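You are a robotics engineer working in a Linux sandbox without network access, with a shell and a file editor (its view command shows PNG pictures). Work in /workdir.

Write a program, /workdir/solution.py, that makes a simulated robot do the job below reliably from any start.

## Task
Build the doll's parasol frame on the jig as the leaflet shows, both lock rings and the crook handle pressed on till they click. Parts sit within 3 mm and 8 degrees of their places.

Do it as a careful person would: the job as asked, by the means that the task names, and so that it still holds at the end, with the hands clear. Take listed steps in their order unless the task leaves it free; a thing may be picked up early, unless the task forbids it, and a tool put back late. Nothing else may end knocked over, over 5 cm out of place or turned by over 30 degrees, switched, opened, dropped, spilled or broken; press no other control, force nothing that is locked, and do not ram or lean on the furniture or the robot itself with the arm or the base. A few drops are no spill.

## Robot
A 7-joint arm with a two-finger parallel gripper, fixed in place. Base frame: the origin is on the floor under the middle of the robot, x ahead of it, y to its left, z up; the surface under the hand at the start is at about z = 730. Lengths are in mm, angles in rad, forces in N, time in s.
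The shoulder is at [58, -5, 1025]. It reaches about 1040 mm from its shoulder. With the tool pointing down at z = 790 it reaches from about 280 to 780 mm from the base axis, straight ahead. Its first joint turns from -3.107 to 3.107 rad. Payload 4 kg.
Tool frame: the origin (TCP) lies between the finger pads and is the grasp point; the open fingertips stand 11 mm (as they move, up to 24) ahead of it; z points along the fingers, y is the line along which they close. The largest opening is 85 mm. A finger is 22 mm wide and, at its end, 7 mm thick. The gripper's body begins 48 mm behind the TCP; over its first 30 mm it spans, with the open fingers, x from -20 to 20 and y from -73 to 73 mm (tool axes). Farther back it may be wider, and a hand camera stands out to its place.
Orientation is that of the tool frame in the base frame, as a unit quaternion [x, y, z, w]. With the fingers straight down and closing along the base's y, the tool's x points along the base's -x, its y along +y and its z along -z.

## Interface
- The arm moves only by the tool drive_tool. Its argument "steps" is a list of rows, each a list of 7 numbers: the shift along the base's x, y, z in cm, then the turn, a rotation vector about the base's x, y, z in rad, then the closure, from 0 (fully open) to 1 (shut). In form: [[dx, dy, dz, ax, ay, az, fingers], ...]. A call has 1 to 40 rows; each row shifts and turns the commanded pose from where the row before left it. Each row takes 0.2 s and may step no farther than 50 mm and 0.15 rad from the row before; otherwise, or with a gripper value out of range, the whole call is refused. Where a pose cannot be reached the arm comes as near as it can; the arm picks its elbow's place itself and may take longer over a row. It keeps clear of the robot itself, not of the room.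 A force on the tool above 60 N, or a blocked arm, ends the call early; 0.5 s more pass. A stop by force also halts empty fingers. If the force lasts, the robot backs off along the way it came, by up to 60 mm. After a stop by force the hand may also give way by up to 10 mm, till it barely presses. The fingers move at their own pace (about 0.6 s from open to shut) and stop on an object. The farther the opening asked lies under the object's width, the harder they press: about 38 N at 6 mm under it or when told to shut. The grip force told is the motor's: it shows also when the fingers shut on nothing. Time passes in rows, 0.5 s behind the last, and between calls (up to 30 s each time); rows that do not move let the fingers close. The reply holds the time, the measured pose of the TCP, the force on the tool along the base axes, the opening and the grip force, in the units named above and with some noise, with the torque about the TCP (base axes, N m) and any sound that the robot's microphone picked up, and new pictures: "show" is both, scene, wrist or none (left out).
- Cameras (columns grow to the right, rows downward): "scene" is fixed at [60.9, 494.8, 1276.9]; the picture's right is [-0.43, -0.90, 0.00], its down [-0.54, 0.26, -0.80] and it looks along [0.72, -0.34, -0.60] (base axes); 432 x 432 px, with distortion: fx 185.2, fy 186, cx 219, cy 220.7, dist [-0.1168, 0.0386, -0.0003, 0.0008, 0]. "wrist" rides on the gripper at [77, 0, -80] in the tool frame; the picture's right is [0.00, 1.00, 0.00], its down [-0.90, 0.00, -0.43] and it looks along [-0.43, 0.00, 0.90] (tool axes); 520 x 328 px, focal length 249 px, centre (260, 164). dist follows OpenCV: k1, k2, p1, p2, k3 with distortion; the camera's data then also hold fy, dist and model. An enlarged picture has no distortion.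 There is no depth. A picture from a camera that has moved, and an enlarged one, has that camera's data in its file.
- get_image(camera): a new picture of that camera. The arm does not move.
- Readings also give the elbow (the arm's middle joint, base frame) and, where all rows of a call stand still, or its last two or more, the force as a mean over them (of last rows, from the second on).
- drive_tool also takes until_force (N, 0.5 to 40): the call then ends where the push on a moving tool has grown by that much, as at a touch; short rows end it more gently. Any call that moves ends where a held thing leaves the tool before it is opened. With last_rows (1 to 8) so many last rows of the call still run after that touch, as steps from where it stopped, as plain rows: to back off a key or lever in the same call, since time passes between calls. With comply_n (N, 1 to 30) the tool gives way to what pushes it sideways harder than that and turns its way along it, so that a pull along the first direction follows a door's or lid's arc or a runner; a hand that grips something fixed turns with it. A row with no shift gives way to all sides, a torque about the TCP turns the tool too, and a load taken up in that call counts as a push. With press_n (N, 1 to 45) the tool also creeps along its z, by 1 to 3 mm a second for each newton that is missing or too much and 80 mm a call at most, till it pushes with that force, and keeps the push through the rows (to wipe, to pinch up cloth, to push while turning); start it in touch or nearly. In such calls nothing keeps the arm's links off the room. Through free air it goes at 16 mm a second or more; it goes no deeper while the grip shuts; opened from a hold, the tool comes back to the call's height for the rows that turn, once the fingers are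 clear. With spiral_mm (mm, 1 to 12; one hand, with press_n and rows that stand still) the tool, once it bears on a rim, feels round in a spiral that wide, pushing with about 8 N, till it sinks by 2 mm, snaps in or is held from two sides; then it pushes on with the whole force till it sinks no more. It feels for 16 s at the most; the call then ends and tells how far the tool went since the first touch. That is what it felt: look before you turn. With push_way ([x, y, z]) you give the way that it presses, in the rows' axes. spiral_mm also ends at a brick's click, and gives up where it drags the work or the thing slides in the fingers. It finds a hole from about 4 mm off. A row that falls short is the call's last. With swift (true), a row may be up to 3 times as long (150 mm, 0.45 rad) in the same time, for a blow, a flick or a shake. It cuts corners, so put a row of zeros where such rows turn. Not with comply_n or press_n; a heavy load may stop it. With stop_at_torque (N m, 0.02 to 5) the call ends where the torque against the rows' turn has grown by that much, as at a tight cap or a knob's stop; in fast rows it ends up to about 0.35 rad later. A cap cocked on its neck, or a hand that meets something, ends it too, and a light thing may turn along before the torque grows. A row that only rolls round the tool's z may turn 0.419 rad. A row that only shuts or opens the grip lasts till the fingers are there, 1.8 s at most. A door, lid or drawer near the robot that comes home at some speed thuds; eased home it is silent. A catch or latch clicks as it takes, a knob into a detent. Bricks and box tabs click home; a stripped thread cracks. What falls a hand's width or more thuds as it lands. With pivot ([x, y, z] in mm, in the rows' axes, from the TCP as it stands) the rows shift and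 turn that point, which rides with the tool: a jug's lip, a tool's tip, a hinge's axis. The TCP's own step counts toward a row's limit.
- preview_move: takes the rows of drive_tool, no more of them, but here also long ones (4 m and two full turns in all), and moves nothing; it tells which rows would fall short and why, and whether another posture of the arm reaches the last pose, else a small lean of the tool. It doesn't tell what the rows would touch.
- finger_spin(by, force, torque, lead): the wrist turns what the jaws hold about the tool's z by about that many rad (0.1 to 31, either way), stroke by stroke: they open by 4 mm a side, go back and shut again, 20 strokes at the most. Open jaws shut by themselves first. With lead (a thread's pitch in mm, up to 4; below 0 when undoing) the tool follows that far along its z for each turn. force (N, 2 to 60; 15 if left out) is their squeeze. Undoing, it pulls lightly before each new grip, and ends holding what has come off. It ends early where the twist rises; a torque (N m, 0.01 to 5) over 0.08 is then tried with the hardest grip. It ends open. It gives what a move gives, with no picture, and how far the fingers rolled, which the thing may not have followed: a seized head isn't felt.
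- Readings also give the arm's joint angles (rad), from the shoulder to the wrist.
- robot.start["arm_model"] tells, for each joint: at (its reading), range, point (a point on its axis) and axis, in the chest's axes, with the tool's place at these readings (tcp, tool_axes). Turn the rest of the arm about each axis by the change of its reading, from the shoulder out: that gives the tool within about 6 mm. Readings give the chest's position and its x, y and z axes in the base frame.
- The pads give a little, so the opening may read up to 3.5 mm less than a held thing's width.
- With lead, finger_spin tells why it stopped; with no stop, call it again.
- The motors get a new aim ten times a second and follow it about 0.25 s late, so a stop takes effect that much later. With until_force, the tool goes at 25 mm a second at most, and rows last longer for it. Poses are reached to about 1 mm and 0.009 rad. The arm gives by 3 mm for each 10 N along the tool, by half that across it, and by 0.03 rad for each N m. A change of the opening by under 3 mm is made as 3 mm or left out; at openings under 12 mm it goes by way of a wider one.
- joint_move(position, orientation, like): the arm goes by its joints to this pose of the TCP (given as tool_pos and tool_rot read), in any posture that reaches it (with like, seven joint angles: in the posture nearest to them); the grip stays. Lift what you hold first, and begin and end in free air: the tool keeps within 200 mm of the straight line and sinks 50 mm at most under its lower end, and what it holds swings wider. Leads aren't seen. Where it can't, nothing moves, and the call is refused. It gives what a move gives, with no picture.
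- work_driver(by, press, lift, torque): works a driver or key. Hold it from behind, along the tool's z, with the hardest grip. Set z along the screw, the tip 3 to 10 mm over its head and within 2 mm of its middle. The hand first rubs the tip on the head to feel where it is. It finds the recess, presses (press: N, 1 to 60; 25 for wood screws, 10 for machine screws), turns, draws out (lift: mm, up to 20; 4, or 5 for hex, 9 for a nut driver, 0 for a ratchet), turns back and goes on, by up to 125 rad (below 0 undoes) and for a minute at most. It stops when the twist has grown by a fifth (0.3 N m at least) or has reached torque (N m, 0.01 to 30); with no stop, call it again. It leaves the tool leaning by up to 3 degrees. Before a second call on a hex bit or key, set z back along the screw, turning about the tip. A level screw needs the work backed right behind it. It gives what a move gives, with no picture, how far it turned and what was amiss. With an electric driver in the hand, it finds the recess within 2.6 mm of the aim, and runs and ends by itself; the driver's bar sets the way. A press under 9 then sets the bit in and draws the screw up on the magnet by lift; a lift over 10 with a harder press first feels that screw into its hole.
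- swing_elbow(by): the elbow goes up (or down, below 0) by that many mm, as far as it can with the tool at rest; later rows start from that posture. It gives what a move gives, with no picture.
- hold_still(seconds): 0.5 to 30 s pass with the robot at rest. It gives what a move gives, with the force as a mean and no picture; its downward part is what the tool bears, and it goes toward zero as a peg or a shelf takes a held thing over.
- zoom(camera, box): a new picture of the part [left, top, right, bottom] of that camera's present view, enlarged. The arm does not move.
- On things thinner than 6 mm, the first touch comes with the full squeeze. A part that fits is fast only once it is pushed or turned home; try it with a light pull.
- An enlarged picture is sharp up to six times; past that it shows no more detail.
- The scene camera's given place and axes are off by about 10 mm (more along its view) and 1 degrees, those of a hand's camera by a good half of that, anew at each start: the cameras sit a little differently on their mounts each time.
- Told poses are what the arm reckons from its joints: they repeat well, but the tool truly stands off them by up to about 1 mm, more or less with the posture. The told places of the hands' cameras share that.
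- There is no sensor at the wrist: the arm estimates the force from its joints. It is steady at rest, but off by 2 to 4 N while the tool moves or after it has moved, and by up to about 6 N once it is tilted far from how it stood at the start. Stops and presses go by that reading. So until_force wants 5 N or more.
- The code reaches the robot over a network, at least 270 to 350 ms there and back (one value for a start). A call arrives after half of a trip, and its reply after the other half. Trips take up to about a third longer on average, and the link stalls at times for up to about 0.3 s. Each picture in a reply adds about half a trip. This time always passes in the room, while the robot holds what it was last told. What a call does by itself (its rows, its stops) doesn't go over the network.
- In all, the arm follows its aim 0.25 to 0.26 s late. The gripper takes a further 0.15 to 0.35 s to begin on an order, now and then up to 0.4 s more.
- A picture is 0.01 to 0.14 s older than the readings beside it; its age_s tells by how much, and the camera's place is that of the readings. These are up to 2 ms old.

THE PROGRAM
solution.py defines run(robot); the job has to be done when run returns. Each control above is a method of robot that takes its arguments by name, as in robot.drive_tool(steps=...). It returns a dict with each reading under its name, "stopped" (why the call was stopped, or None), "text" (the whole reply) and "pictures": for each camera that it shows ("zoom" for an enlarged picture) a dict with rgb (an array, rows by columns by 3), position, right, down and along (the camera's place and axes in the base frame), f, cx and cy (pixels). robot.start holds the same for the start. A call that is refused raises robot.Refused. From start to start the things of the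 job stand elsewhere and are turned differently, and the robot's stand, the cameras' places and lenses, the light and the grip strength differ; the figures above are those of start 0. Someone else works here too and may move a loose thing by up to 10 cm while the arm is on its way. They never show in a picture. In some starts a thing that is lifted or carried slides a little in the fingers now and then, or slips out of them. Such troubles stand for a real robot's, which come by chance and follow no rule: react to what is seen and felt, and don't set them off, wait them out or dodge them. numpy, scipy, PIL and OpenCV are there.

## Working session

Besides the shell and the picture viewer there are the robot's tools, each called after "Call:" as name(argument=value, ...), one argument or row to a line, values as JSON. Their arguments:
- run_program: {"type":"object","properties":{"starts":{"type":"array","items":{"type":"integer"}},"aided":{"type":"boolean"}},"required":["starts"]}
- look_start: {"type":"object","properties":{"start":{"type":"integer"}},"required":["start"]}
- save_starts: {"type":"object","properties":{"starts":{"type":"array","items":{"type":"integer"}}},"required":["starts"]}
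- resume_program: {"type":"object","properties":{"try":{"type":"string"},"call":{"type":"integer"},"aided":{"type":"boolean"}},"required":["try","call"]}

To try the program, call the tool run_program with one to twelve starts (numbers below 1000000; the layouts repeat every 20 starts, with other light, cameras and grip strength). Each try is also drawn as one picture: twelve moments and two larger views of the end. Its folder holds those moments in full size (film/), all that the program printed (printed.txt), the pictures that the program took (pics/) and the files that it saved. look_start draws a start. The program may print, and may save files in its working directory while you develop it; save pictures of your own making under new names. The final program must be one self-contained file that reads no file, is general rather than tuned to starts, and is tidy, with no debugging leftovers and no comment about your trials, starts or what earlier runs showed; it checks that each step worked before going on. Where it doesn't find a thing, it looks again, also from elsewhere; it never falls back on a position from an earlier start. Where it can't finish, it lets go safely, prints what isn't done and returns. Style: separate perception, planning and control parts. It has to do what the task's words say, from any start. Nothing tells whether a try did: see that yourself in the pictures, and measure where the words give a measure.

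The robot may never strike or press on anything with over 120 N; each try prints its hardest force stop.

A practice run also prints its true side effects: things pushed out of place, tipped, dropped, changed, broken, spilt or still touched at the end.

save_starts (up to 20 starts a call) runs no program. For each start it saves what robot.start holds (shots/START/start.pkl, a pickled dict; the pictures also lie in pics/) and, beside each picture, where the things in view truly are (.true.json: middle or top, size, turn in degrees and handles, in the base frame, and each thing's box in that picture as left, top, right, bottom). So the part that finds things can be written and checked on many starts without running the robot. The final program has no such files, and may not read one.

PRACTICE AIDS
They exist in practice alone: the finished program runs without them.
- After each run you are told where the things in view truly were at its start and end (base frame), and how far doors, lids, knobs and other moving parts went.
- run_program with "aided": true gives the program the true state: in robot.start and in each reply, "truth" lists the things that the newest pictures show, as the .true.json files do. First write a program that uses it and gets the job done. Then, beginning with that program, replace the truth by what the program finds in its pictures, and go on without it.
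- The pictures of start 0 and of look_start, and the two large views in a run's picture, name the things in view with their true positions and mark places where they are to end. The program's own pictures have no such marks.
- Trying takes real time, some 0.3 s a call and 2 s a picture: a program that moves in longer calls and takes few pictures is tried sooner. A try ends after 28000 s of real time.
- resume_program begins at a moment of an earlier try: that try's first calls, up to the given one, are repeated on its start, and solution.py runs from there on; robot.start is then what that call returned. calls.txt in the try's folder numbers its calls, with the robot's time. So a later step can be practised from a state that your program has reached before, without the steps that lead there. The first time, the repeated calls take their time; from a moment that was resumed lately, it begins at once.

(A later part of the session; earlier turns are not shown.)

```bash
cd /workdir; cat src/00_geometry.py src/10_models.py
```

```text
"""Builds the doll's parasol frame on its jig.

The file has five parts: geometry, models of the things, perception, planning and control;
the job at its end puts them together. Lengths are in mm, angles in rad, forces in N.
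Poses are 4 x 4 matrices in the base frame unless their name says otherwise.
"""
import contextlib
import functools
import itertools
from dataclasses import dataclass, field, replace

import cv2
import numpy as np
from scipy.ndimage import map_coordinates
from scipy.spatial import ConvexHull, KDTree
from scipy.spatial.transform import Rotation

# ======================================================================================
# Geometry
# ======================================================================================

DEG = np.pi / 180
SIXTH = np.pi / 3
UP = np.array([0.0, 0.0, 1.0])


def shift(x=0.0, y=0.0, z=0.0):
    pose = np.eye(4)
    pose[:3, 3] = x, y, z
    return pose


def turn(vector):
    pose = np.eye(4)
    pose[:3, :3] = cv2.Rodrigues(np.asarray(vector, float))[0]
    return pose


def turn_x(angle):
    return turn([angle, 0, 0])


def turn_y(angle):
    return turn([0, angle, 0])


def turn_z(angle):
    return turn([0, 0, angle])


def inverse(pose):
    result = np.eye(4)
    result[:3, :3] = pose[:3, :3].T
    result[:3, 3] = -pose[:3, :3].T @ pose[:3, 3]
    return result


def apply(pose, points):
    return np.asarray(points, float) @ pose[:3, :3].T + pose[:3, 3]


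def rotation_vector(matrix):
    return Rotation.from_matrix(matrix[:3, :3]).as_rotvec()


def nudged(pose, twist):
    """The pose moved along and turned about its own axes."""
    return pose @ shift(*twist[:3]) @ turn(twist[3:])


def twist_between(start, end):
    step = inverse(start) @ end
    return np.r_[step[:3, 3], rotation_vector(step)]


def gap(first, second):
    """Distance and angle between two poses."""
    twist = twist_between(first, second)
    return norm(twist[:3]), norm(twist[3:])


def raised(pose, height):
    return shift(z=height) @ pose


def norm(vectors):
    return np.linalg.norm(vectors, axis=-1)


def unit(vectors):
    return vectors / np.maximum(norm(vectors), 1e-9)[..., None]


def wrap(angle, period=2 * np.pi):
    return (angle + period / 2) % period - period / 2


def bearing(vector):
    return np.arctan2(vector[1], vector[0])


def heading(angle):
    return np.array([np.cos(angle), np.sin(angle), 0.0])


def yaw_of(pose):
    return bearing(pose[:3, 0])


def tilt_of(pose):
    return np.arccos(np.clip(pose[2, 2], -1, 1))


def level_pose(place, yaw):
    return shift(*place) @ turn_z(yaw)


def swing(start, end):
    """The shortest turn that takes one direction to another."""
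    axis = np.cross(start, end)
    if norm(axis) < 1e-9:
        axis = 1e-12 * np.cross(start, [0.6, 0.64, 0.48])
    return turn(axis / norm(axis) * np.arctan2(norm(axis), start @ end))


def circle(radius, z=0.0, count=48, phase=0.0):
    angles = phase + np.arange(count) * 2 * np.pi / count
    return np.c_[radius * np.cos(angles), radius * np.sin(angles), np.full(count, z)]


def rounded(corners, radius, steps=4):
    """A convex counter-clockwise outline with its corners rounded."""
    corners, outline = np.asarray(corners, float), []
    for before, corner, after in zip(np.roll(corners, 1, 0), corners, np.roll(corners, -1, 0)):
        first = bearing(corner - before) - np.pi / 2
        sweep = wrap(bearing(after - corner) - np.pi / 2 - first)
        centre = corner - heading(first + sweep / 2)[:2] * radius / np.cos(sweep / 2)
        outline += [centre + radius * heading(first + sweep * k / steps)[:2] for k in range(steps + 1)]
    return np.array(outline)


def rectangle(half_x, half_y):
    return np.array([[half_x, -half_y], [half_x, half_y], [-half_x, half_y], [-half_x, -half_y]], float)


def zero_line(grid, values):
    """The segments along which a value, given at the points of a grid, is zero."""
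    both = np.dstack([grid, values + 1e-9])
    starts = np.stack([both[:-1, :-1], both[:-1, 1:], both[1:, 1:], both[1:, :-1]], 2).reshape(-1, 4, 4)
    ends = np.roll(starts, -1, 1)
    crossed = starts[..., 3] * ends[..., 3] < 0
    starts, ends = starts[crossed], ends[crossed]
    return (starts + (ends - starts) * starts[:, 3:] / (starts[:, 3:] - ends[:, 3:]))[:, :3].reshape(-1, 2, 3)


class Shape:
    """A rigid thing: its sharp edges, its round sides and the convex solids that fill it."""

    def __init__(self):
        self.edges = np.zeros((0, 2, 3))
        self.barrels = np.zeros((0, 8))
        self.bends = []
        self.solids = []
        self._packed = None

    def loop(self, points):
        self.edges = np.concatenate([self.edges, np.stack([points, np.roll(points, -1, 0)], 1)])
        return self

    def solid(self, points, edges=True):
        """Adds the convex hull of the points."""
        points = np.asarray(points, float)
        hull = ConvexHull(points)
        _, distinct = np.unique(np.round(hull.equations, 3) + 0.0, axis=0, return_index=True)
        self.solids.append((hull.equations[distinct], points[hull.vertices]))
        if edges:
            pairs = {tuple(sorted(np.delete(face, k)))
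                     for face, plane, neighbours in zip(hull.simplices, hull.equations, hull.neighbors)
                     for k, other in enumerate(neighbours) if plane[:3] @ hull.equations[other, :3] < 0.93}
            self.edges = np.concatenate([self.edges, points[np.array(sorted(pairs))]])
        return self

    def prism(self, outline, bottom, top, edges=True):
        return self.solid([[x, y, z] for z in (bottom, top) for x, y in np.asarray(outline)[:, :2]], edges)

    def box(self, xs, ys, zs, edges=True):
        return self.solid(list(itertools.product(xs, ys, zs)), edges)

    def barrel(self, start, end, radius, end_radius=None):
        """Adds a round side, whose outline depends on where it is seen from."""
        row = np.r_[start, end, radius, radius if end_radius is None else end_radius]
        self.barrels = np.vstack([self.barrels, row])
        return self

    def bend(self, sections, radius):
        """Adds a bent tube through the origins of these poses, along their z axes."""
        rings = np.array([apply(pose, circle(radius, 0, 24)[np.arange(25) % 24]) for pose in sections])
        self.bends.append((rings, np.array(sections)[:, None, :3, 3]))
        for start, end in zip(sections[::2], sections[2::2]):
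            self.solid(np.vstack([apply(pose, circle(radius - 0.2, 0, 8)) for pose in (start, end)]), False)
        return self

    def turned(self, profile, bore=()):
        """Adds a body of revolution about z; profile and bore list (radius, z) from below."""
        for radius, z in (*profile, *bore):
            self.loop(circle(radius, z))
        for (r0, z0), (r1, z1) in zip(profile, profile[1:]):
            if z1 - z0 > 2:
                self.barrel([0, 0, z0], [0, 0, z1], r0, r1)
        if not bore:
            return self.solid(np.vstack([circle(r, z, 12) for r, z in profile]), False)
        for k in range(8):
            ring = [circle(r, z, 16)[[2 * k, 2 * k + 1, (2 * k + 2) % 16]] for r, z in profile]
            ring += [circle(r / np.cos(np.pi / 8), z, 8)[[k, (k + 1) % 8]] for r, z in bore]
            self.solid(np.vstack(ring), False)
        return self

    def add(self, other, pose):
        self.edges = np.concatenate([self.edges, apply(pose, other.edges)])
        ends = [apply(pose, other.barrels[:, k:k + 3]) for k in (0, 3)]
        self.barrels = np.vstack([self.barrels, np.c_[ends[0], ends[1], other.barrels[:, 6:]]])
        self.bends += [(apply(pose, rings), apply(pose, spine)) for rings, spine in other.bends]
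        self.solids += [(planes @ inverse(pose), apply(pose, corners)) for planes, corners in other.solids]
        return self

    def outline(self, eye):
        """All edges, with the sides of the barrels and the bends as they are seen from the eye."""
        start, end, radii = self.barrels[:, :3], self.barrels[:, 3:6], self.barrels[:, 6:]
        axis = unit(end - start)
        towards = eye - start
        towards = towards - axis * np.sum(towards * axis, 1, keepdims=True)
        cosine = np.minimum(radii[:, 0] / np.maximum(norm(towards), 1e-6), 1)[:, None]
        front, side = unit(towards) * cosine, np.cross(axis, unit(towards)) * np.sqrt(1 - cosine ** 2)
        sides = [np.stack([start + out * radii[:, :1], end + out * radii[:, 1:]], 1)
                 for out in (front + side, front - side)]
        contours = [zero_line(rings, np.sum((rings - spine) * (eye - rings), 2)) for rings, spine in self.bends]
        return np.concatenate([self.edges, *sides, *contours])

    @property
    def corners(self):
        return np.vstack([corners for _, corners in self.solids])

    @property
    def spheres(self):
        """Middles and radii of spheres round the solids."""
        if self._packed is None:
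            middles = np.array([(c.min(0) + c.max(0)) / 2 for _, c in self.solids])
            self._packed = middles, np.array([norm(c - m).max() for (_, c), m in zip(self.solids, middles)])
        return self._packed

    def hides(self, points, eye, margin=-0.12):
        """Which of the points this shape, grown by the margin, hides from the eye."""
        hidden = np.zeros(len(points), bool)
        if not self.solids or not len(points):
            return hidden
        rays = eye - points
        middles, radii = self.spheres
        offsets = middles[:, None] - points
        along = np.clip(np.sum(offsets * rays, 2) / np.sum(rays * rays, 1), 0, 1)
        near = norm(offsets - along[..., None] * rays) < radii[:, None] + max(margin, 0)
        for k in np.flatnonzero(near.any(1)):
            which = np.flatnonzero(near[k] & ~hidden)
            planes = self.solids[k][0]
            height = points[which] @ planes[:, :3].T + planes[:, 3] - margin
            rate = rays[which] @ planes[:, :3].T
            crossing = -height / np.where(np.abs(rate) < 1e-9, 1e-9, rate)
            enter = np.where(rate <= -1e-9, crossing, 0).max(1, initial=0)
            leave = np.where(rate > -1e-9, crossing, 1).min(1, initial=1)
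            hidden[which] = enter < leave
        return hidden

    def clearance(self, points, limit):
        """For each point, a lower bound of its distance from the shape, up to the limit."""
        result = np.full(len(points), float(limit))
        middles, radii = self.spheres
        near = norm(middles[:, None] - points) < radii[:, None] + limit
        for k in np.flatnonzero(near.any(1)):
            planes, which = self.solids[k][0], np.flatnonzero(near[k])
            result[which] = np.minimum(result[which], (points[which] @ planes[:, :3].T + planes[:, 3]).max(1))
        return result


# ======================================================================================
# Models of the things and of the hand
# ======================================================================================

TABLE_Z = 730.0
SLAB_TOP = 12.0
LANES = (-85, -51, -17, 17, 51, 85)
STICK_TOP = 200.0
PIN_RADIUS = 16.1
MAX_OPENING = 85.0


def jig_shape():
    """Origin under the stick on the table, x towards a fork."""
    jig = Shape().prism(rounded(circle(165, 0, 6)[:, :2], 20), 0, 16)
    jig.turned([(49.9, 16), (49.9, 26), (47.9, 28)]).turned([(9.5, 28), (9.5, 34)])
    jig.solid(np.vstack([circle(r, z, 6, SIXTH / 2) for r, z in ((5.2, 34), (5.2, 168), (4.2, 170))]))
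    jig.turned([(3.03, 170), (3.03, 198.85), (1.9, STICK_TOP)])
    fork = Shape().box((128, 140), (-11, 11), (16, 40))
    for side in (1, -1):
        fork.solid([(x, side * y, z) for x in (128, 140) for y, z in ((3.1, 40), (11, 40), (11, 49), (5.7, 49))])
    for k in range(6):
        jig.add(fork, turn_z(k * SIXTH))
    return jig


def hub_shape(top):
    """The notch or the runner: origin in the middle of the underside, x along a slot."""
    mirror = turn_z(SIXTH) @ np.diag([1, -1, 1, 1.0])
    ridge = heading(SIXTH / 2)

    def both_sides(points):
        return np.vstack([points, apply(mirror, points)])

    def at(radius, z):
        return radius * ridge + [0, 0, z]

    sector = Shape().solid(both_sides([(x, 3.17, z) for x in (9.2, 25.03) for z in (0, 9)]
                                      + [at(25.45, 0), at(25.45, 9)]), False)
    lip = Shape().solid([(x, 3.17, z) for x in (19.2, 25.03) for z in (9, 12)] + [(20.15, 4.36, 14.5), (24.7, 4.36, 14.5)]
                        + [at(22.17, 9), at(22.17, 12), at(23.27, 14.5), at(25.45, 9), at(25.45, 14.5)], False)
    lines = [[(10, 3.17, 0), (25.03, 3.17, 0), at(25.45, 0), at(25.45, 14.5), (24.7, 4.36, 14.5), (20.15, 4.36, 14.5),
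              at(23.27, 14.5)],
             [(25.03, 3.17, 0), (25.03, 3.17, 12), (24.7, 4.36, 14.5)],
             [(10, 3.17, 9), (19.2, 3.17, 9), at(22.17, 9)],
             [(19.2, 3.17, 9), (19.2, 3.17, 12), (25.03, 3.17, 12)],
             [(19.2, 3.17, 12), (20.15, 4.36, 14.5)]]
    lip.edges = np.array([pair for line in lines for pair in zip(line, line[1:])], float)
    sector.add(lip, np.eye(4)).add(lip, mirror)
    hub = Shape().turned([(10.5, 0), (10.5, top - 1), (9.5, top)])
    hub.loop(circle(5.48, top, 6, SIXTH / 2)).loop(circle(5.48, 0, 6, SIXTH / 2))
    for k in range(6):
        hub.add(sector, turn_z(k * SIXTH))
    return hub


def tube_shape(radius, height, bevel, bore, lead_in):
    """A ring that is the same either way up: origin in the middle of the underside."""
    return Shape().turned([(radius - bevel, 0), (radius, bevel), (radius, height - bevel), (radius - bevel, height)],
                          [(bore + lead_in, 0), (bore, lead_in), (bore, height - lead_in), (bore + lead_in, height)])


def cup_shape():
    """Origin in the middle of the open underside."""
    cup = Shape().turned([(14.6, 0), (15, 0.4), (15, 9.3), (15, 11.75), (14.05, 13)], [(12.45, 0), (12.45, 10)])
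    return cup.loop(circle(3.35, 13)).loop(circle(3.85, 10)).solid(np.vstack([circle(13.9, z, 12) for z in (10, 13)]), False)


def crook_shape():
    """Origin in the middle of the socket's mouth, the hook towards x."""
    sections = [shift(18, 0, 41) @ turn_y(angle) @ shift(-18) for angle in np.linspace(0, 3.45, 25)]
    crook = Shape().turned([(6.5, 0), (6.5, 16.6), (6.5, 41.1)]).bend(sections, 6.4)
    return crook.loop(apply(sections[-1], circle(6.4)))


def rod_shape(near, far, half_width, half_height, bevel):
    """A rib's or stretcher's bar and cross pin: origin in the pin, x along the bar."""
    profile = [(x, side * z) for side in (1, -1) for x, z in (
        (near, half_height - bevel), (near + bevel, half_height), (far - bevel, half_height), (far, half_height - bevel))]
    rod = Shape().solid([(x, y, z) for x, z in profile for y in (-half_width, half_width)])
    return rod.add(Shape().turned([(1.5, -6.2), (1.5, 6.2)]), turn_x(np.pi / 2))


def rib_shape():
    rib = rod_shape(-4, 148.7, 2.5, 3.85, 2.4)
    for side in (1, -1):
        section = ((2.5, -3), (3.85, -3), (5.87, 12.1), (4.55, 12.1), (2.5, 3.85))
        rib.solid([(x, side * y, z) for x in (63.85, 80) for y, z in section])
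    return rib


def slab_shape(half_x, half_y):
    return Shape().prism(rounded(rectangle(half_x, half_y), 8, 3), 0, SLAB_TOP)


def board_shape():
    """Origin under the middle, y from the hubs' pegs to the crook's socket."""
    board = slab_shape(85, 145)
    board.add(Shape().turned([(13.2, 12), (13.2, 26)], [(7.1, 12), (7.1, 26)]), shift(30, 105))
    board.add(Shape().turned([(21, 12), (21, 15)], [(15.8, 12), (15.8, 15)]), shift(42, 35))
    for x in (-42, 42):
        board.add(Shape().turned([(4, 12), (4, 21), (3, 22)]), shift(x, -105))
        board.add(Shape().turned([(14, 12), (14, 18)]).turned([(9.5, 18), (9.5, 23)]), shift(x, -35))
    board.add(Shape().turned([(4.5, 12), (4.5, 22)]), shift(-42, 35))
    return board.add(Shape().turned([(7, 12), (7, 16)]).turned([(2.5, 16), (2.5, 22)]), shift(-42, 105))


def rack_shape():
    """Origin under the middle, x along the rods from pin to tip."""
    rack = slab_shape(150, 107.5)
    for x in (-112, -68, -10, 105.3):
        rack.box((x - 4, x + 4), (-100, 100), (12, 22))
        for lane, side in itertools.product(LANES, (1, -1)):
            rack.box((x - 4, x + 4), (lane + side * 3.6, lane + side * 7.4), (22, 26))
    return rack


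def leaflet_shape():
    """Origin in the middle of the sheet's lower edge, x towards its back."""
    sheet = np.array([[0, -210, 0], [145, -210, 265], [145, 210, 265], [0, 210, 0]], float)
    return Shape().loop(sheet).solid(np.vstack([sheet, [[193, -210, 0], [193, 210, 0]]]), False)


def fingertip(opening):
    """How far the fingertips stand ahead of the TCP."""
    return np.sqrt(57.15 ** 2 - (opening / 2 - 5.3) ** 2) - 32.45


@functools.cache
def pads_shape(opening):
    pads, tip, half = Shape(), fingertip(opening), opening / 2
    for side in (1, -1):
        pads.box((-11, 11), (side * half, side * (half + 6.6)), (tip - 37.5, tip))
        pads.box((-8, 8), (side * (half + 6), side * (half + 13.5)), (tip - 40, tip - 6), False)
    return pads


@functools.cache
def links_shape(opening):
    """The fingers behind their pads, the gripper's body and the wrist, in the tool frame."""
    hand, tip, half = Shape(), fingertip(opening), opening / 2
    for side in (1, -1):
        links = ((half, tip - 36), (half + 17, tip - 36), (half + 31, tip - 50), (62 + 0.13 * opening, -62 - 0.33 * opening),
                 (30, -100), (5, -80))
        hand.solid([(x, side * y, z) for x in (-19.5, 19.5) for y, z in links], False)
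    hand.box((-20, 20), (-25, 25), (-100, -48), False).box((-55, -30), (-18, 18), (-119, -81), False)
    return hand.solid(np.vstack([circle(r, z, 10) for r, z in ((39, -99), (39, -230), (50, -280), (50, -350))]), False)


@functools.cache
def bulk_shape(opening):
    """All of the hand but the pads, with its cameras."""
    hand = Shape().add(links_shape(opening), np.eye(4)).box((35, 82), (-46, 46), (-165, -130), False)
    bracket = ((84, -80), (99, -99), (80, -113), (60, -92), (37, -124), (37, -112))
    return hand.solid([(x, y, z) for y in (-16, 16) for x, z in bracket], False)


def tool_axes(side, lean=0.0):
    """The tool pointing down with its camera towards the bearing `side`, and leaning over to it."""
    return turn_z(side) @ turn_x(np.pi) @ turn_y(-lean)


@dataclass(eq=False)
class Body:
    """A shape at a pose. In a fit it may stray from that pose by `slack`, along and about its axes."""
    shape: Shape
    pose: np.ndarray
    slack: tuple = (0,) * 6
    in_hand: bool = False
    score: float = 0.0
    evidence: float = 0.0


@dataclass(eq=False)
class Grip:
    """The tool's pose in a part's frame. A part that is gripped askew may settle into another grip.
    Within `sink` of this pose the fingertips may touch what the part lies on; they are sent so much deeper."""
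    pose: np.ndarray
    width: float
    cost: float
    play: float = 12.0
    settled: "Grip" = None
    sink: float = 0.0

    @property
    def opening(self):
        return max(self.width + self.play, 12.5)

    def moved(self, before=np.eye(4), after=np.eye(4), cost=0.0):
        return replace(self, pose=before @ self.pose @ after, cost=self.cost + cost,
                       settled=self.settled and self.settled.moved(before, after))


def pinch(width, lean, x, z, cost, play=12.0):
    """The grip, closing along y, that has the pads' lowest corners at x and z."""
    pose = shift(x, 0, z) @ tool_axes(0, lean) @ shift(-11 if lean >= 0 else 11, 0, -fingertip(width))
    return Grip(pose, width, cost, play)


def round_grips(width, floor, top, cost=0.0):
    """Grips across a round side that reaches from floor to top; leaning ones let the stick pass the hand."""
    grips = []
    central = ((0, 11), (15, 6), (25, 2), (32, 1), (38, 1), (44, 1), (45, 3), (45, 8))
    for lean, x in (*central, (0, 18), (0, 4), (10, 15), (22, 14)):
        covered = top - floor - x * np.tan(lean * DEG)
        if covered > 3:
            grips.append(pinch(width, lean * DEG, x, floor, cost + 6 / covered + (lean / 40) ** 2 + 3 * ((lean, x) not in central)))
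    return grips


def side_grips(width, z, leans, cost):
    """Grips across a round side at z that keep the pads off a floor on which that side lies."""
    grips = []
    for lean in np.array(leans) * DEG:
        depth = min((width / 2 - 0.9 - 11 * abs(np.cos(lean))) / np.sin(lean), 6)
        grips.append(Grip(shift(z=z) @ tool_axes(0, lean) @ shift(z=depth - fingertip(width)), width, cost))
    return with_reversed(grips, 0.3)


def with_flipped(grips, height):
    """Adds the grips that take the part from its other end."""
    return grips + [grip.moved(shift(z=height) @ turn_x(np.pi), cost=1) for grip in grips]


def with_reversed(grips, cost):
    """Adds the same grips with the camera on the other side."""
    return grips + [grip.moved(after=turn_z(np.pi), cost=cost) for grip in grips]


def crook_grips():
    """Grips over the hook, and across the shaft from any side."""
    over = [pinch(13, lean * DEG, x, 33, abs(lean) / 30) for lean, x in ((0, 15), (15, 9), (-15, -7), (30, 3), (-30, -3))]
    over += [over[0].moved(shift(18, 0, 41) @ turn_y(angle * DEG) @ shift(-18, 0, -41), cost=4) for angle in (-90, -45, 45, 90)]
    slanting = [pinch(13, lean * DEG, 22 * np.cos(lean * DEG) - 5.6, 2, 2) for lean in (45, 52)]
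    across = with_reversed(slanting, 0.3) + side_grips(13, 13, (70, 90, 110), 4)
    return with_reversed(over, -0.3) + [grip.moved(turn_z(spin)) for grip in across for spin in np.arange(0, 360, 15) * DEG]


# Colours are ranges of brightness, hue (degrees, from yellow towards red) and chroma; see View.tint.
TABLE_TOP = ((-0.5, 0.25), (-53, -32), (0.12, 0.19))
WOOD = ((-1.0, 0.3), (28, 38), (0.33, 0.48))
BAMBOO = ((-0.9, 0.5), (15, 23), (0.32, 0.6))
BLUE = ((-0.8, 0.0), (-143, -127), (0.2, 0.35))
WHITE = ((0.2, 0.8), (-180, 180), (0, 0.07))
BLACK = ((-2.5, -0.7), (-180, 180), (0, 0.12))
GREEN = ((-1.7, -0.4), (-64, -44), (0.35, 0.85))
GOLD = ((-1.2, 0.5), (5, 18), (0.7, 1.8))
RED = ((-1.3, 0.0), (68, 96), (0.6, 1.4))
BROWN = ((-1.4, -0.45), (39, 60), (0.3, 0.7))


@dataclass(eq=False)
class Kind:
    """A kind of part. It looks the same after each of so many turns (0: after any), and perhaps flipped over.
    A view of it agrees with its model by `agreement` at least; see judge."""
    name: str
    shape: Shape
    colour: tuple
    grips: list
    turns: int = 1
    flip_height: float = None
    agreement: float = 0.68

    def twins(self):
        """The poses in which the part looks the same."""
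        count = self.turns or 24
        flips = [np.eye(4)] + ([] if self.flip_height is None else [shift(z=self.flip_height) @ turn_x(np.pi)])
        return [flip @ turn_z(2 * np.pi * k / count) for flip in flips for k in range(count)]

    def with_twins(self, poses):
        return [pose @ twin for pose in poses for twin in self.twins[::1 if self.turns else 2]]

    def middle(self):
        return (self.shape.corners.min(0) + self.shape.corners.max(0)) / 2

    def radius(self):
        return norm(self.shape.corners - self.middle).max()

    def paint(self):
        """The part's colours, each with points that show it and with its weight."""
        return [(self.colour, np.array([corners.mean(0) for _, corners in self.shape.solids]), 1.0)]

    @property
    def marks(self):
        """The points to look at."""
        return self.middle[None]

    def grips_at(self, pose):
        return self.grips

    def resting(self, pose):
        """The part turned as in the pose, with its middle over the origin and its lowest point at z = 0."""
        pose = shift(*-apply(pose, self.middle)) @ pose
        return raised(pose, -apply(pose, self.shape.corners)[:, 2].min())

    def lies(self):
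        """The distinct ways in which the part may lie or lean."""
        ups, symmetries = [], np.array(self.twins)[:, :3, :3]
        for tilt, spin in itertools.product(np.arange(0, 181, 15) * DEG, np.arange(0, 360, 15) * DEG):
            up = np.sin(tilt) * heading(spin) + np.cos(tilt) * UP
            if all((symmetries @ up @ other).max() < np.cos(9 * DEG) for other in ups):
                ups.append(up)
        return [pose for pose in (self.resting(swing(up, UP)) for up in ups) if apply(pose, self.middle)[2] < 35]


@dataclass(eq=False)
class Rod(Kind):
    """A rib or a stretcher: its bar's tip and section, where it is best gripped, at which leans, and its brass."""
    tip: float = 0.0
    section: tuple = ()
    holds: tuple = ()
    leans: tuple = ()
    brass: tuple = ()

    def paint(self):
        return [(self.colour, np.linspace([2, 0, 0], [self.tip - 2, 0, 0], 24), 0.7), (GOLD, np.array(self.brass), 0.3)]

    @property
    def marks(self):
        return np.array([[0, 0, 0], [self.tip, 0, 0]])

    def grips_at(self, pose):
        """Grips across the faces that are nearest to upright, with the pads flat on them or nearer to upright."""
        roll, grips = np.arctan2(-pose[2, 1], pose[2, 2]), []
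        for quarter in range(4):
            askew = wrap(roll - quarter * np.pi / 2)
            shares = (0,) if abs(askew) < 3 * DEG else (0, 1) if abs(askew) < 14 * DEG else (0, 0.5, 1)
            for share, x, lean, under in itertools.product(shares, self.holds, self.leans, (4, 0, -1)):
                if abs(askew) < 55 * DEG:
                    grips.append(self._grip(quarter, share * askew, x, lean * DEG, under))
        return with_reversed(grips, 1.5)

    def _grip(self, quarter, askew, x, lean, under):
        across, upright = self.section[::-1] if quarter % 2 else self.section
        cosine, sine = np.cos(askew), abs(np.sin(askew))
        cost = min(abs(x - self.holds[0]) / 20, 1.2) + 1.5 * max(1 - under, 0) + 5 * sine + (quarter % 2) * abs(lean) / 0.3
        flat = pinch(across, lean, x + np.copysign(11, lean), -(upright * cosine + across * sine) / 2 - under, cost,
                     7.0 if quarter % 2 else 12.0).moved(turn_x(quarter * np.pi / 2))
        return Grip(turn_x(askew) @ flat.pose, across * cosine + upright * sine, cost, flat.play, flat if askew else None,
                    1.5 * (under <= 0))


PIN_ENDS = ((0, 4.6, 0), (0, -4.6, 0))
LYING = (60, 75, 90)
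HUB_RIM_GRIPS = with_flipped(round_grips(50.1, 1.5, 12, 0.8) + side_grips(50.1, 7, LYING, 4), 14.5)
NOTCH = Kind("notch", hub_shape(24), BLACK, round_grips(21, 15.5, 23) + HUB_RIM_GRIPS, 6)
RUNNER = Kind("runner", hub_shape(44), GREEN, round_grips(21, 22, 43) + side_grips(21, 33, LYING, 4) + HUB_RIM_GRIPS, 6)
RING = Kind("lock ring", tube_shape(25, 8, 1, 10.75, 1.4), WHITE, round_grips(50, 1.2, 7) + side_grips(50, 4, LYING, 4), 0, 8)
SLEEVE = Kind("sleeve", tube_shape(8.8, 22, 0.5, 5.35, 1.15), GOLD, round_grips(17.6, 4, 21.5) + side_grips(17.6, 13, LYING, 4), 0, 22)
CUP = Kind("tip cup", cup_shape(), GOLD,
           with_flipped(round_grips(30, 1.5, 12.5) + side_grips(30, 6.5, LYING, 4), 13) + round_grips(30, 4, 12.5), 0)
COLLAR = Kind("collar", tube_shape(8.95, 11, 2.2, 3.3, 1.05), RED, round_grips(17.8, 1.2, 8.8) + side_grips(17.8, 5.5, LYING, 4), 0, 11, 0.6)
CROOK = Kind("crook handle", crook_shape(), BROWN, crook_grips(), agreement=0.6)
RIB = Rod("rib", rib_shape(), BAMBOO, [], 1, None, 0.72, 148.7, (5, 7.7), (50, 44, 22, 100, 120, 141), (8, 4, 0, -12, -22, -32, -42),
          (*PIN_ENDS, *((x, y, 8.5) for x in (68, 76) for y in (-4.6, 4.6))))
STRETCHER = Rod("stretcher", rod_shape(-3, 86.2, 1.95, 2.9, 1.8), RED, [], 1, 0, 0.72, 86.2, (3.9, 5.8), (47, 43, 39, 20, 62, 79),
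                (-20, -25, -15, -32, 0, 12), PIN_ENDS)


@dataclass(eq=False)
class Part(Body):
    kind: Kind = None
    stray: bool = False

    @property
    def middle(self):
        return apply(self.pose, self.kind.middle)


@dataclass(eq=False)
class Fixture:
    """A thing that stands on the table: the level and the outline of its coloured patch, how many times that
    outline repeats in a turn, and the parts that the fixture holds at first."""
    name: str
    shape: Shape
    colour: tuple
    level: float
    patch: np.ndarray
    turns: int
    holds: list = field(default_factory=list)


JIG = Fixture("jig", jig_shape(), BLUE, 16, circle(165, 0, 6), 6)
LEAFLET = Fixture("leaflet", leaflet_shape(), WHITE, 0, np.c_[rectangle(15, 210) + [15, 0], np.zeros(4)], 1)
BOARD = Fixture("board", board_shape(), WOOD, SLAB_TOP, np.c_[rectangle(85, 145), np.zeros(4)], 2,
                [(RING, shift(-42, -35, 18)), (RING, shift(42, -35, 18)), (SLEEVE, shift(-42, 35, 12)),
                 (COLLAR, shift(-42, 105, 16)), (CROOK, shift(29.8, 105, 12.4) @ turn_y(3.7 * DEG))])
RACK = Fixture("rack", rack_shape(), WOOD, SLAB_TOP, np.c_[rectangle(150, 107.5), np.zeros(4)], 2,
               [(kind, shift(x, lane, z)) for kind, x, z in ((RIB, -25, 25.85), (STRETCHER, -132, 24.9)) for lane in LANES])
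FIXTURES = (JIG, BOARD, RACK, LEAFLET)
```

```bash
cd /workdir; pkill -f "fake.py c"; cat src/40_motion.py src/50_arm.py
```

```text
# ======================================================================================
# Planning: the arm's postures and its routes
# ======================================================================================

SHOULDER = np.array([60.0, 0.0, 1024.6])
UPPER_ARM, FOREARM, HAND_LENGTH = 420.7, 314.4, 309.5
JOINT_LOW = np.array([-3.05, -0.4, -3.05, 0.035, -3.05, -2.04, -3.05])
JOINT_HIGH = np.array([3.05, 2.2, 3.05, 2.53, 3.05, 2.04, 3.05])
LINKS = ((0, 0, 0), (0, -11.8, UPPER_ARM), (0, 0, 0), (0, 12.8, FOREARM), (0, 0, 0), (0, 0, HAND_LENGTH), (0, 0, 0))
ROW_SHIFT, LOADED_ROW_SHIFT, ROW_TURN = 44.0, 25.0, 0.135
SAFE_INLAND = 50.0
UNUSABLE = 1e3


def joint_turns(index, angles):
    """The rotations of one joint for a batch of angles, and its axis."""
    c, s, zero, one = np.cos(angles), np.sin(angles), np.zeros_like(angles), np.ones_like(angles)
    if index % 2:
        return np.stack([c, zero, s, zero, one, zero, -s, zero, c], 1).reshape(-1, 3, 3), np.array([0, 1.0, 0])
    sign = 1.0 if index == 0 else -1.0
    return np.stack([c, -sign * s, zero, sign * s, c, zero, zero, zero, one], 1).reshape(-1, 3, 3), sign * UP


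def forward(joints):
    """For a batch of postures: the tool's poses, the Jacobians (m, rad) and the elbows."""
    axes, place = np.tile(np.eye(3), (len(joints), 1, 1)), np.tile(SHOULDER, (len(joints), 1))
    hinges, places = [], []
    for index, link in enumerate(LINKS):
        turns, axis = joint_turns(index, joints[:, index])
        hinges.append(axes @ axis)
        places.append(place)
        axes = axes @ turns
        place = place + axes @ np.array(link, float)
    hinges, places = np.stack(hinges, 1), np.stack(places, 1)
    poses = np.tile(np.eye(4), (len(joints), 1, 1))
    poses[:, :3, :3], poses[:, :3, 3] = axes * [-1, -1, 1], place
    jacobians = np.concatenate([np.cross(hinges, place[:, None] - places) / 1000, hinges], 2).transpose(0, 2, 1)
    return poses, jacobians, places[:, 3]


def wrist_of(pose):
    return pose[:3, 3] - HAND_LENGTH * pose[:3, 2]


def postures(pose):
    """Postures, elbow up, that put the tool near this pose."""
    reach = wrist_of(pose) - SHOULDER
    distance = norm(reach)
    if not 250 < distance < UPPER_ARM + FOREARM - 3:
        return np.zeros((0, 7))
    out = reach / distance
    along = (distance ** 2 + UPPER_ARM ** 2 - FOREARM ** 2) / (2 * distance)
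    up = unit(UP - out * out[2])
    swivels = np.linspace(-0.9, 0.9, 13)[:, None]
    elbows = along * out + np.sqrt(UPPER_ARM ** 2 - along ** 2) * (np.cos(swivels) * up + np.sin(swivels) * np.cross(out, up))
    forwards = np.where(elbows[:, :2] @ out[:2] > -40, 1, -1)
    q1 = np.arctan2(elbows[:, 1] * forwards, elbows[:, 0] * forwards)
    q2 = np.arccos(elbows[:, 2] / UPPER_ARM) * forwards
    axes = joint_turns(0, q1)[0] @ joint_turns(1, q2)[0]
    forearm = np.einsum("nij,ni->nj", axes, unit(reach - elbows))
    q3, q4 = np.arctan2(-forearm[:, 1], forearm[:, 0]), np.arccos(forearm[:, 2])
    axes = axes @ joint_turns(2, q3)[0] @ joint_turns(3, q4)[0]
    rest = axes.transpose(0, 2, 1) @ (pose[:3, :3] * [-1, -1, 1])
    q5, q6 = -np.arctan2(rest[:, 1, 2], rest[:, 0, 2]), np.arccos(np.clip(rest[:, 2, 2], -1, 1))
    q7 = -np.arctan2(rest[:, 2, 1], -rest[:, 2, 0])
    plain = np.c_[q1, q2, q3, q4, q5, q6, q7]
    return np.vstack([plain, np.c_[plain[:, :4], wrap(q5 + np.pi), -q6, wrap(q7 + np.pi)]])


def elbow_offset(poses, elbows):
    """How far each elbow has swung out of the upright plane through the shoulder and the wrist."""
    out = unit((poses[:, :3, 3] - HAND_LENGTH * poses[:, :3, 2] - SHOULDER)[:, :2])
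    return np.abs(out[:, 0] * (elbows - SHOULDER)[:, 1] - out[:, 1] * (elbows - SHOULDER)[:, 0])


def strain(joints, poses, jacobians, elbows):
    """How near each posture is to a joint's end, to a singularity, to the robot's body or to the bench."""
    room = np.minimum(joints - JOINT_LOW, JOINT_HIGH - joints)
    ease = np.sqrt(np.maximum(np.linalg.eigvalsh(jacobians @ jacobians.transpose(0, 2, 1))[:, 0], 1e-9))
    cost = 2 * np.sum(np.maximum(1 - room / 0.35, 0) ** 2, 1) + (0.06 / ease) ** 2
    cost += np.maximum(1 - (elbows[:, 2] - SHOULDER[2]) / 200, 0) ** 2 + (elbow_offset(poses, elbows) / 260) ** 4
    return cost + UNUSABLE * ((room.min(1) < 0.06) | (ease < 0.018) | (elbows[:, 2] < SHOULDER[2] + 30))


def track(joints, path):
    """Follows a path of poses from a batch of postures as the arm would: last postures, worst strains."""
    joints, worst = joints.copy(), np.zeros(len(joints))
    for pose in path:
        for _ in range(6):
            poses, jacobians, elbows = forward(joints)
            turns = Rotation.from_matrix(pose[:3, :3] @ poses[:, :3, :3].transpose(0, 2, 1)).as_rotvec()
            errors = np.c_[(pose[:3, 3] - poses[:, :3, 3]) / 1000, turns]
            if np.all((norm(errors) < 0.004) | (worst >= UNUSABLE)):
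                break
            damped = jacobians @ jacobians.transpose(0, 2, 1) + 1e-4 * np.eye(6)
            steps = np.einsum("nij,ni->nj", jacobians, np.linalg.solve(damped, errors[..., None])[..., 0])
            joints += steps * np.minimum(1, 0.3 / np.maximum(np.abs(steps).max(1, keepdims=True), 1e-9))
        worst = np.maximum(worst, strain(joints, poses, jacobians, elbows) + UNUSABLE * (norm(errors) > 0.006))
        if worst.min() >= UNUSABLE:
            break
    return joints, worst


def side_and_slant(pose):
    """Splits a tool's orientation into its camera's bearing and a slant away from straight down."""
    upright = swing(pose[:3, 2], -UP) @ pose
    return yaw_of(upright), rotation_vector(inverse(upright) @ pose)


def blend(start, end, parts, long_way=False, bow=0.0):
    """Poses between two tool poses. The tool turns about the vertical the short or the long way round,
    and its path bows out to the left by that much."""
    (side0, slant0), (side1, slant1) = side_and_slant(start), side_and_slant(end)
    sweep, chord = wrap(side1 - side0), end[:3, 3] - start[:3, 3]
    sweep -= long_way * 2 * np.pi * np.sign(sweep)
    aside = bow * unit(np.cross(UP, chord))
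    return [shift(*(start[:3, 3] + part * chord + 4 * part * (1 - part) * aside)) @ tool_axes(side0 + part * sweep)
            @ turn(slant0 + part * (slant1 - slant0)) for part in parts]


def stretch(start, end, row_shift=ROW_SHIFT, long_way=False, bow=0.0, eased=True):
    """The poses of the rows from one pose to another, starting and ending gently."""
    probe = blend(start, end, (0, 0.02, 0.5, 0.52, 0.98, 1), long_way, bow)
    full = max(50 * np.max([np.divide(gap(a, b), (row_shift, ROW_TURN)) for a, b in zip(probe[::2], probe[1::2])]), 0.01)
    count = int(np.ceil(full + 1.5 * eased))
    speeds = np.minimum(1, (np.minimum(np.arange(count), np.arange(count)[::-1]) + 1) / 2.5) if eased else np.ones(count)
    while speeds.max() * full > speeds.sum():
        speeds = np.insert(speeds, len(speeds) // 2, speeds.max())
    return blend(start, end, np.cumsum(speeds) / speeds.sum(), long_way, bow)


def along(path, step):
    """Poses, so far apart at most, along a path of straight pieces on which the tool doesn't turn."""
    poses = [path[0]]
    for start, end in zip(path, path[1:]):
        chord = end[:3, 3] - start[:3, 3]
        poses += [shift(*(part * chord)) @ start for part in np.linspace(0, 1, int(np.ceil(norm(chord) / step)) + 1)[1:]]
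    return poses


def surface_points(shape, spacing=4.0):
    """Points along a shape's edges and round sides."""
    edges = np.concatenate([shape.outline(eye) for eye in np.diag([1e4, 1e4, 1e4])[:1 + bool(len(shape.barrels))]])
    points = [np.linspace(a, b, int(norm(b - a) / spacing) + 2) for a, b in edges]
    points = np.vstack([*points, shape.corners])
    return points[np.unique(np.round(points / (0.6 * spacing)), axis=0, return_index=True)[1]]


@functools.cache
def skin(shape):
    return surface_points(shape)


class Obstacles:
    """The table and the things on it, as the hand and its load must keep clear of them."""

    def __init__(self, bodies):
        self.bodies = list(bodies)
        self.points = np.vstack([np.zeros((0, 3))] + [apply(body.pose, skin(body.shape)) for body in self.bodies])
        self.boxes = [apply(body.pose, body.shape.corners) for body in self.bodies]
        self.boxes = [(corners.min(0), corners.max(0)) for corners in self.boxes]

    def room(self, shape, pose, limit=20.0):
        """How far a shape at this pose stays from everything, up to the limit."""
        corners = apply(pose, shape.corners)
        low, high = corners.min(0) - limit, corners.max(0) + limit
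        room = min(limit, corners[:, 2].min() - TABLE_Z)
        near = self.points[np.all((self.points > low) & (self.points < high), 1)]
        if len(near):
            room = min(room, shape.clearance(apply(inverse(pose), near), limit).min())
        for body, (start, end) in zip(self.bodies, self.boxes):
            inside = corners[np.all((corners > start - limit) & (corners < end + limit), 1)]
            if len(inside):
                room = min(room, body.shape.clearance(apply(inverse(body.pose), inside), limit).min())
        return room

    def room_on(self, path, carried, limit=20.0, give_up=-np.inf):
        """The least room along a path of tool poses for the bodies that ride with the tool."""
        least = limit
        for pose, body in itertools.product(path, carried):
            least = min(least, self.room(body.shape, pose @ body.pose, least))
            if least < give_up:
                break
        return least


def hand_bodies(opening):
    """The pads and the rest of the hand."""
    return [Body(shape(round(opening)), np.eye(4), in_hand=True) for shape in (pads_shape, bulk_shape)]


def work_strain(work):
    """The least strain with which any posture gets through these tool poses."""
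    starts = postures(work[0])
    return track(starts, along(work, 60))[1].min() if len(starts) else UNUSABLE


def lifted(pose, height, upright):
    """The pose raised to this height, set upright if wanted, and drawn in or out where the arm needs that."""
    if height <= pose[2, 3] and not upright:
        return pose
    farthest = np.clip(norm(wrist_of(pose) - SHOULDER), 700, 720)
    pose = raised(pose, max(height - pose[2, 3], 0))
    if upright:
        pose = shift(*pose[:3, 3]) @ tool_axes(side_and_slant(pose)[0])
    reach = wrist_of(pose) - SHOULDER
    flat = np.clip(norm(reach[:2]), 230, np.sqrt(max(farthest ** 2 - reach[2] ** 2, 230 ** 2)))
    return shift(*(unit(reach[:2]) * flat - reach[:2])) @ pose


@dataclass
class Route:
    """Rows to drive, then (if the posture has to change) a move by the joints, then more rows."""
    first: list
    swap: tuple = None
    last: list = field(default_factory=list)


def waypoints(start, goal):
    """Pairs of poses to pass after the start and before the goal: first plain ones, from low to high, then scattered ones."""
    lowest, random = max(start[2, 3], goal[2, 3]), np.random.default_rng(0)
    heights = [lowest] + [height for height in TABLE_Z + np.array([90, 130, 180, 240, 290, 340]) if height > lowest + 15]

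    def beside(pose, height, scatter):
        return lifted(shift(*random.normal(0, scatter, 2)) @ pose @ turn_z(random.normal(0, scatter / 200)), height, random.random() < 0.5)

    yield [(start, goal)] + [(lifted(start, height, upright), lifted(goal, height, upright))
                             for upright, height in itertools.product((False, True), heights)]
    yield [(beside(start, height, scatter), beside(goal, height, 70)) for scatter in (0, 0, 0, 60, 60) for height in heights]


class RoutePlanner:
    """Finds a free route to the first of the poses `work` that ends in a posture fit for them all."""

    def __init__(self, start, joints, work, obstacles, carried, chart):
        self.start, self.goal, self.work, self.joints = start, work[0], along(work, 60), np.array([joints], float)
        self.obstacles, self.carried, self.chart = obstacles, carried, chart
        self.load = next((body for body in carried if isinstance(body, Part)), None)
        self.easiest = work_strain(work)
        self.bearable = max(12.0, track(self.joints, [start])[1][0] + 2)

    def best(self):
        for pairs in waypoints(self.start, self.goal):
            pairs = [(above, over) for above, over in pairs if self.free(self.start, above) and self.free(over, self.goal)]
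            fallback = None
            for route, good in self.by_rows(pairs):
                if good:
                    return route
                fallback = fallback or route
            route = next(self.by_joints(pairs), fallback)
            if route:
                return route
        return None

    def free(self, first, second, *manner):
        ends = [pose for pose in (first, second) if pose is self.start or pose is self.goal]
        needed = np.clip(0.7 * self.obstacles.room_on(ends, self.carried), 0.5, 12)
        return self.obstacles.room_on(stretch(first, second, 14, *manner, eased=False), self.carried, needed + 1, needed) >= needed

    def rows(self, first, second, *manner):
        return stretch(first, second, LOADED_ROW_SHIFT if self.load else ROW_SHIFT, *manner) if max(gap(first, second)) > 1e-4 else []

    def over_table(self, path):
        """Whether the load stays well away from the table's edge, as far as the path's ends allow."""
        if not self.load:
            return True
        middles = np.array([apply(pose @ self.load.pose, self.load.kind.middle) for pose in [self.start, *path]])
        depths = self.chart.inland(middles)
        return np.all(depths > np.minimum(min(depths[0], depths[-1]) - 15, SAFE_INLAND + (middles[:, 2] - TABLE_Z) / 2))

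    def by_rows(self, pairs):
        """Routes that keep the posture, and whether each ends in a good one. A load is carried low and round things if it can be."""
        for (above, over), bow, long_way in itertools.product(pairs, (0, 50, -50, 100, -100, 160, -160), (False, True)):
            if bow and not (self.load and above[2, 3] < TABLE_Z + 140):
                continue
            path = self.rows(self.start, above) + self.rows(above, over, long_way, bow) + self.rows(over, self.goal)
            if self.over_table(path):
                arrived, on_way = track(self.joints, path)
                at_work = track(arrived, self.work)[1][0] if on_way[0] < self.bearable else UNUSABLE
                if at_work < max(self.easiest + 1.2, 6) and self.free(above, over, long_way, bow):
                    yield Route(path), at_work < self.easiest + 1.2

    def by_joints(self, pairs):
        """Routes that change the posture in free air."""
        for above, over in sorted(pairs, key=lambda pair: pair[0][2, 3]):
            first, last, options = self.rows(self.start, above), self.rows(over, self.goal), postures(over)
            risen, rising = track(self.joints, first)
            if rising[0] < self.bearable and len(options):
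                options = track(options, [over])[0]
                costs = track(options, [over, *last, *self.work])[1] + 0.15 * np.abs(options - risen).max(1)
                for best in np.argsort(costs)[:3]:
                    sweep = forward(np.linspace(risen[0], options[best], 40))[0]
                    if costs[best] < UNUSABLE and self.obstacles.room_on(sweep, self.carried, 41, 40) >= 40:
                        yield Route(first, (over, options[best]), last)


def way_out(pose, obstacles, carried):
    """The lowest pose straight above this one at which the hand and its load are clear of all things."""
    for height in range(0, 260, 10):
        if obstacles.room_on([raised(pose, height)], carried, 4) >= 3:
            return raised(pose, height)
    return raised(pose, 40)


# ======================================================================================
# Control: the arm, its gripper and its camera
# ======================================================================================

class Setback(Exception):
    """A step did not go as planned; it may be tried again."""


class Impasse(Exception):
    """The job can't go on."""


class Arm:
    def __init__(self, robot):
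        self.robot = robot
        self.lens = Lens()
        self.asked_opening = MAX_OPENING
        self.sounds = []
        self._note(robot.start)
        self.aim = self.pose
        self.lens.note(self.pose, robot.start["pictures"]["wrist"])

    def _note(self, reply):
        self.reply = reply
        self.pose = shift(*reply["tool_pos"])
        self.pose[:3, :3] = Rotation.from_quat(reply["tool_rot"]).as_matrix()
        self.joints = np.array(reply["joint angles"], float)
        self.opening = float(reply["width"])
        self.sounds += [line for line in reply.get("text", "").splitlines() if line.startswith("heard")]

    def _call(self, control, **arguments):
        try:
            self._note(control(**arguments))
        except self.robot.Refused as refusal:
            raise Setback(f"the robot refused a move: {refusal}") from None

    @property
    def clicked(self):
        return any("snap" in sound or "click" in sound for sound in self.sounds)

    def drive(self, path, **options):
        """Drives a row to each pose of the path. Returns why it stopped short, if it did."""
        closure = float(1 - self.asked_opening / MAX_OPENING)
        for first in range(0, len(path), 40):
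            rows, last = [], self.aim
            for pose in path[first:first + 40]:
                turning = rotation_vector(pose[:3, :3] @ last[:3, :3].T)
                rows.append([*map(float, (pose[:3, 3] - last[:3, 3]) / 10), *map(float, turning), closure])
                last = pose
            self._call(self.robot.drive_tool, steps=rows, **options)
            if self.reply["stopped"] or "out of reach" in self.reply["text"]:
                self.aim = self.pose
                return self.reply["stopped"] or "out of reach"
            self.aim = last
        return None

    def move(self, goal, row_shift=ROW_SHIFT):
        """Goes straight to a pose through free air."""
        stopped = self.drive(stretch(self.aim, goal, row_shift))
        if stopped:
            raise Setback(f"the arm stopped on its way: {stopped}")

    def follow(self, route):
        stopped = self.drive(route.first)
        if route.swap and not stopped:
            pose, like = route.swap
            quaternion = Rotation.from_matrix(pose[:3, :3]).as_quat()
            self._call(self.robot.joint_move, position=pose[:3, 3].tolist(), orientation=quaternion.tolist(), like=like.tolist())
            stopped = self.reply["stopped"]
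            self.aim = self.pose if stopped else pose
            stopped = stopped or self.drive(route.last)
        if stopped:
            raise Setback(f"the arm stopped on its way: {stopped}")

    def centre_elbow(self, allowed):
        """Swings the elbow up if it stands farther out to a side than allowed."""
        if elbow_offset(*forward(self.joints[None])[::2])[0] > allowed:
            self._call(self.robot.swing_elbow, by=300)

    def ask_opening(self, opening):
        """Has the fingers go to this opening during the next rows."""
        self.asked_opening = min(opening, MAX_OPENING)

    def set_opening(self, opening):
        self.ask_opening(opening)
        self.drive([self.aim])

    def picture(self, points=None, margin=6.0):
        """A picture from the hand's camera, enlarged to show these points with a margin (mm) round them."""
        box = None if points is None else self._box(np.atleast_2d(points), margin)
        reply = self.robot.get_image(camera="wrist") if box is None else self.robot.zoom(camera="wrist", box=box)
        picture = reply["pictures"]["wrist" if box is None else "zoom"]
        self.lens.note(self.pose, picture)
        view = View(picture, self.lens, self.opening)
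        drift = twist_between(self.aim, view.tool)
        if norm(drift[:3]) < 3:
            self.aim = nudged(self.aim, 0.5 * drift)
        return view

    def _box(self, points, margin):
        whole = self.robot.start["pictures"]["wrist"]
        size = np.array(whole["rgb"].shape[1::-1], float)
        local = apply(inverse(self.aim @ self.lens.told @ self.lens.pose), points)
        depth = np.maximum(local[:, 2:], 30)
        pixels = [whole["cx"], whole["cy"]] + whole["f"] * local[:, :2] / depth
        low = np.clip((pixels - margin * whole["f"] / depth).min(0), 0, size)
        high = np.clip((pixels + margin * whole["f"] / depth).max(0), 0, size)
        share = max(((high - low) / size).max() / 1.1, 1 / 6.6)
        if share > 0.85:
            return None
        corner = np.clip((low + high - share * size) / 2, 0, (1 - share) * size)
        return [int(value) for value in (*corner, *(corner + share * size))]
```

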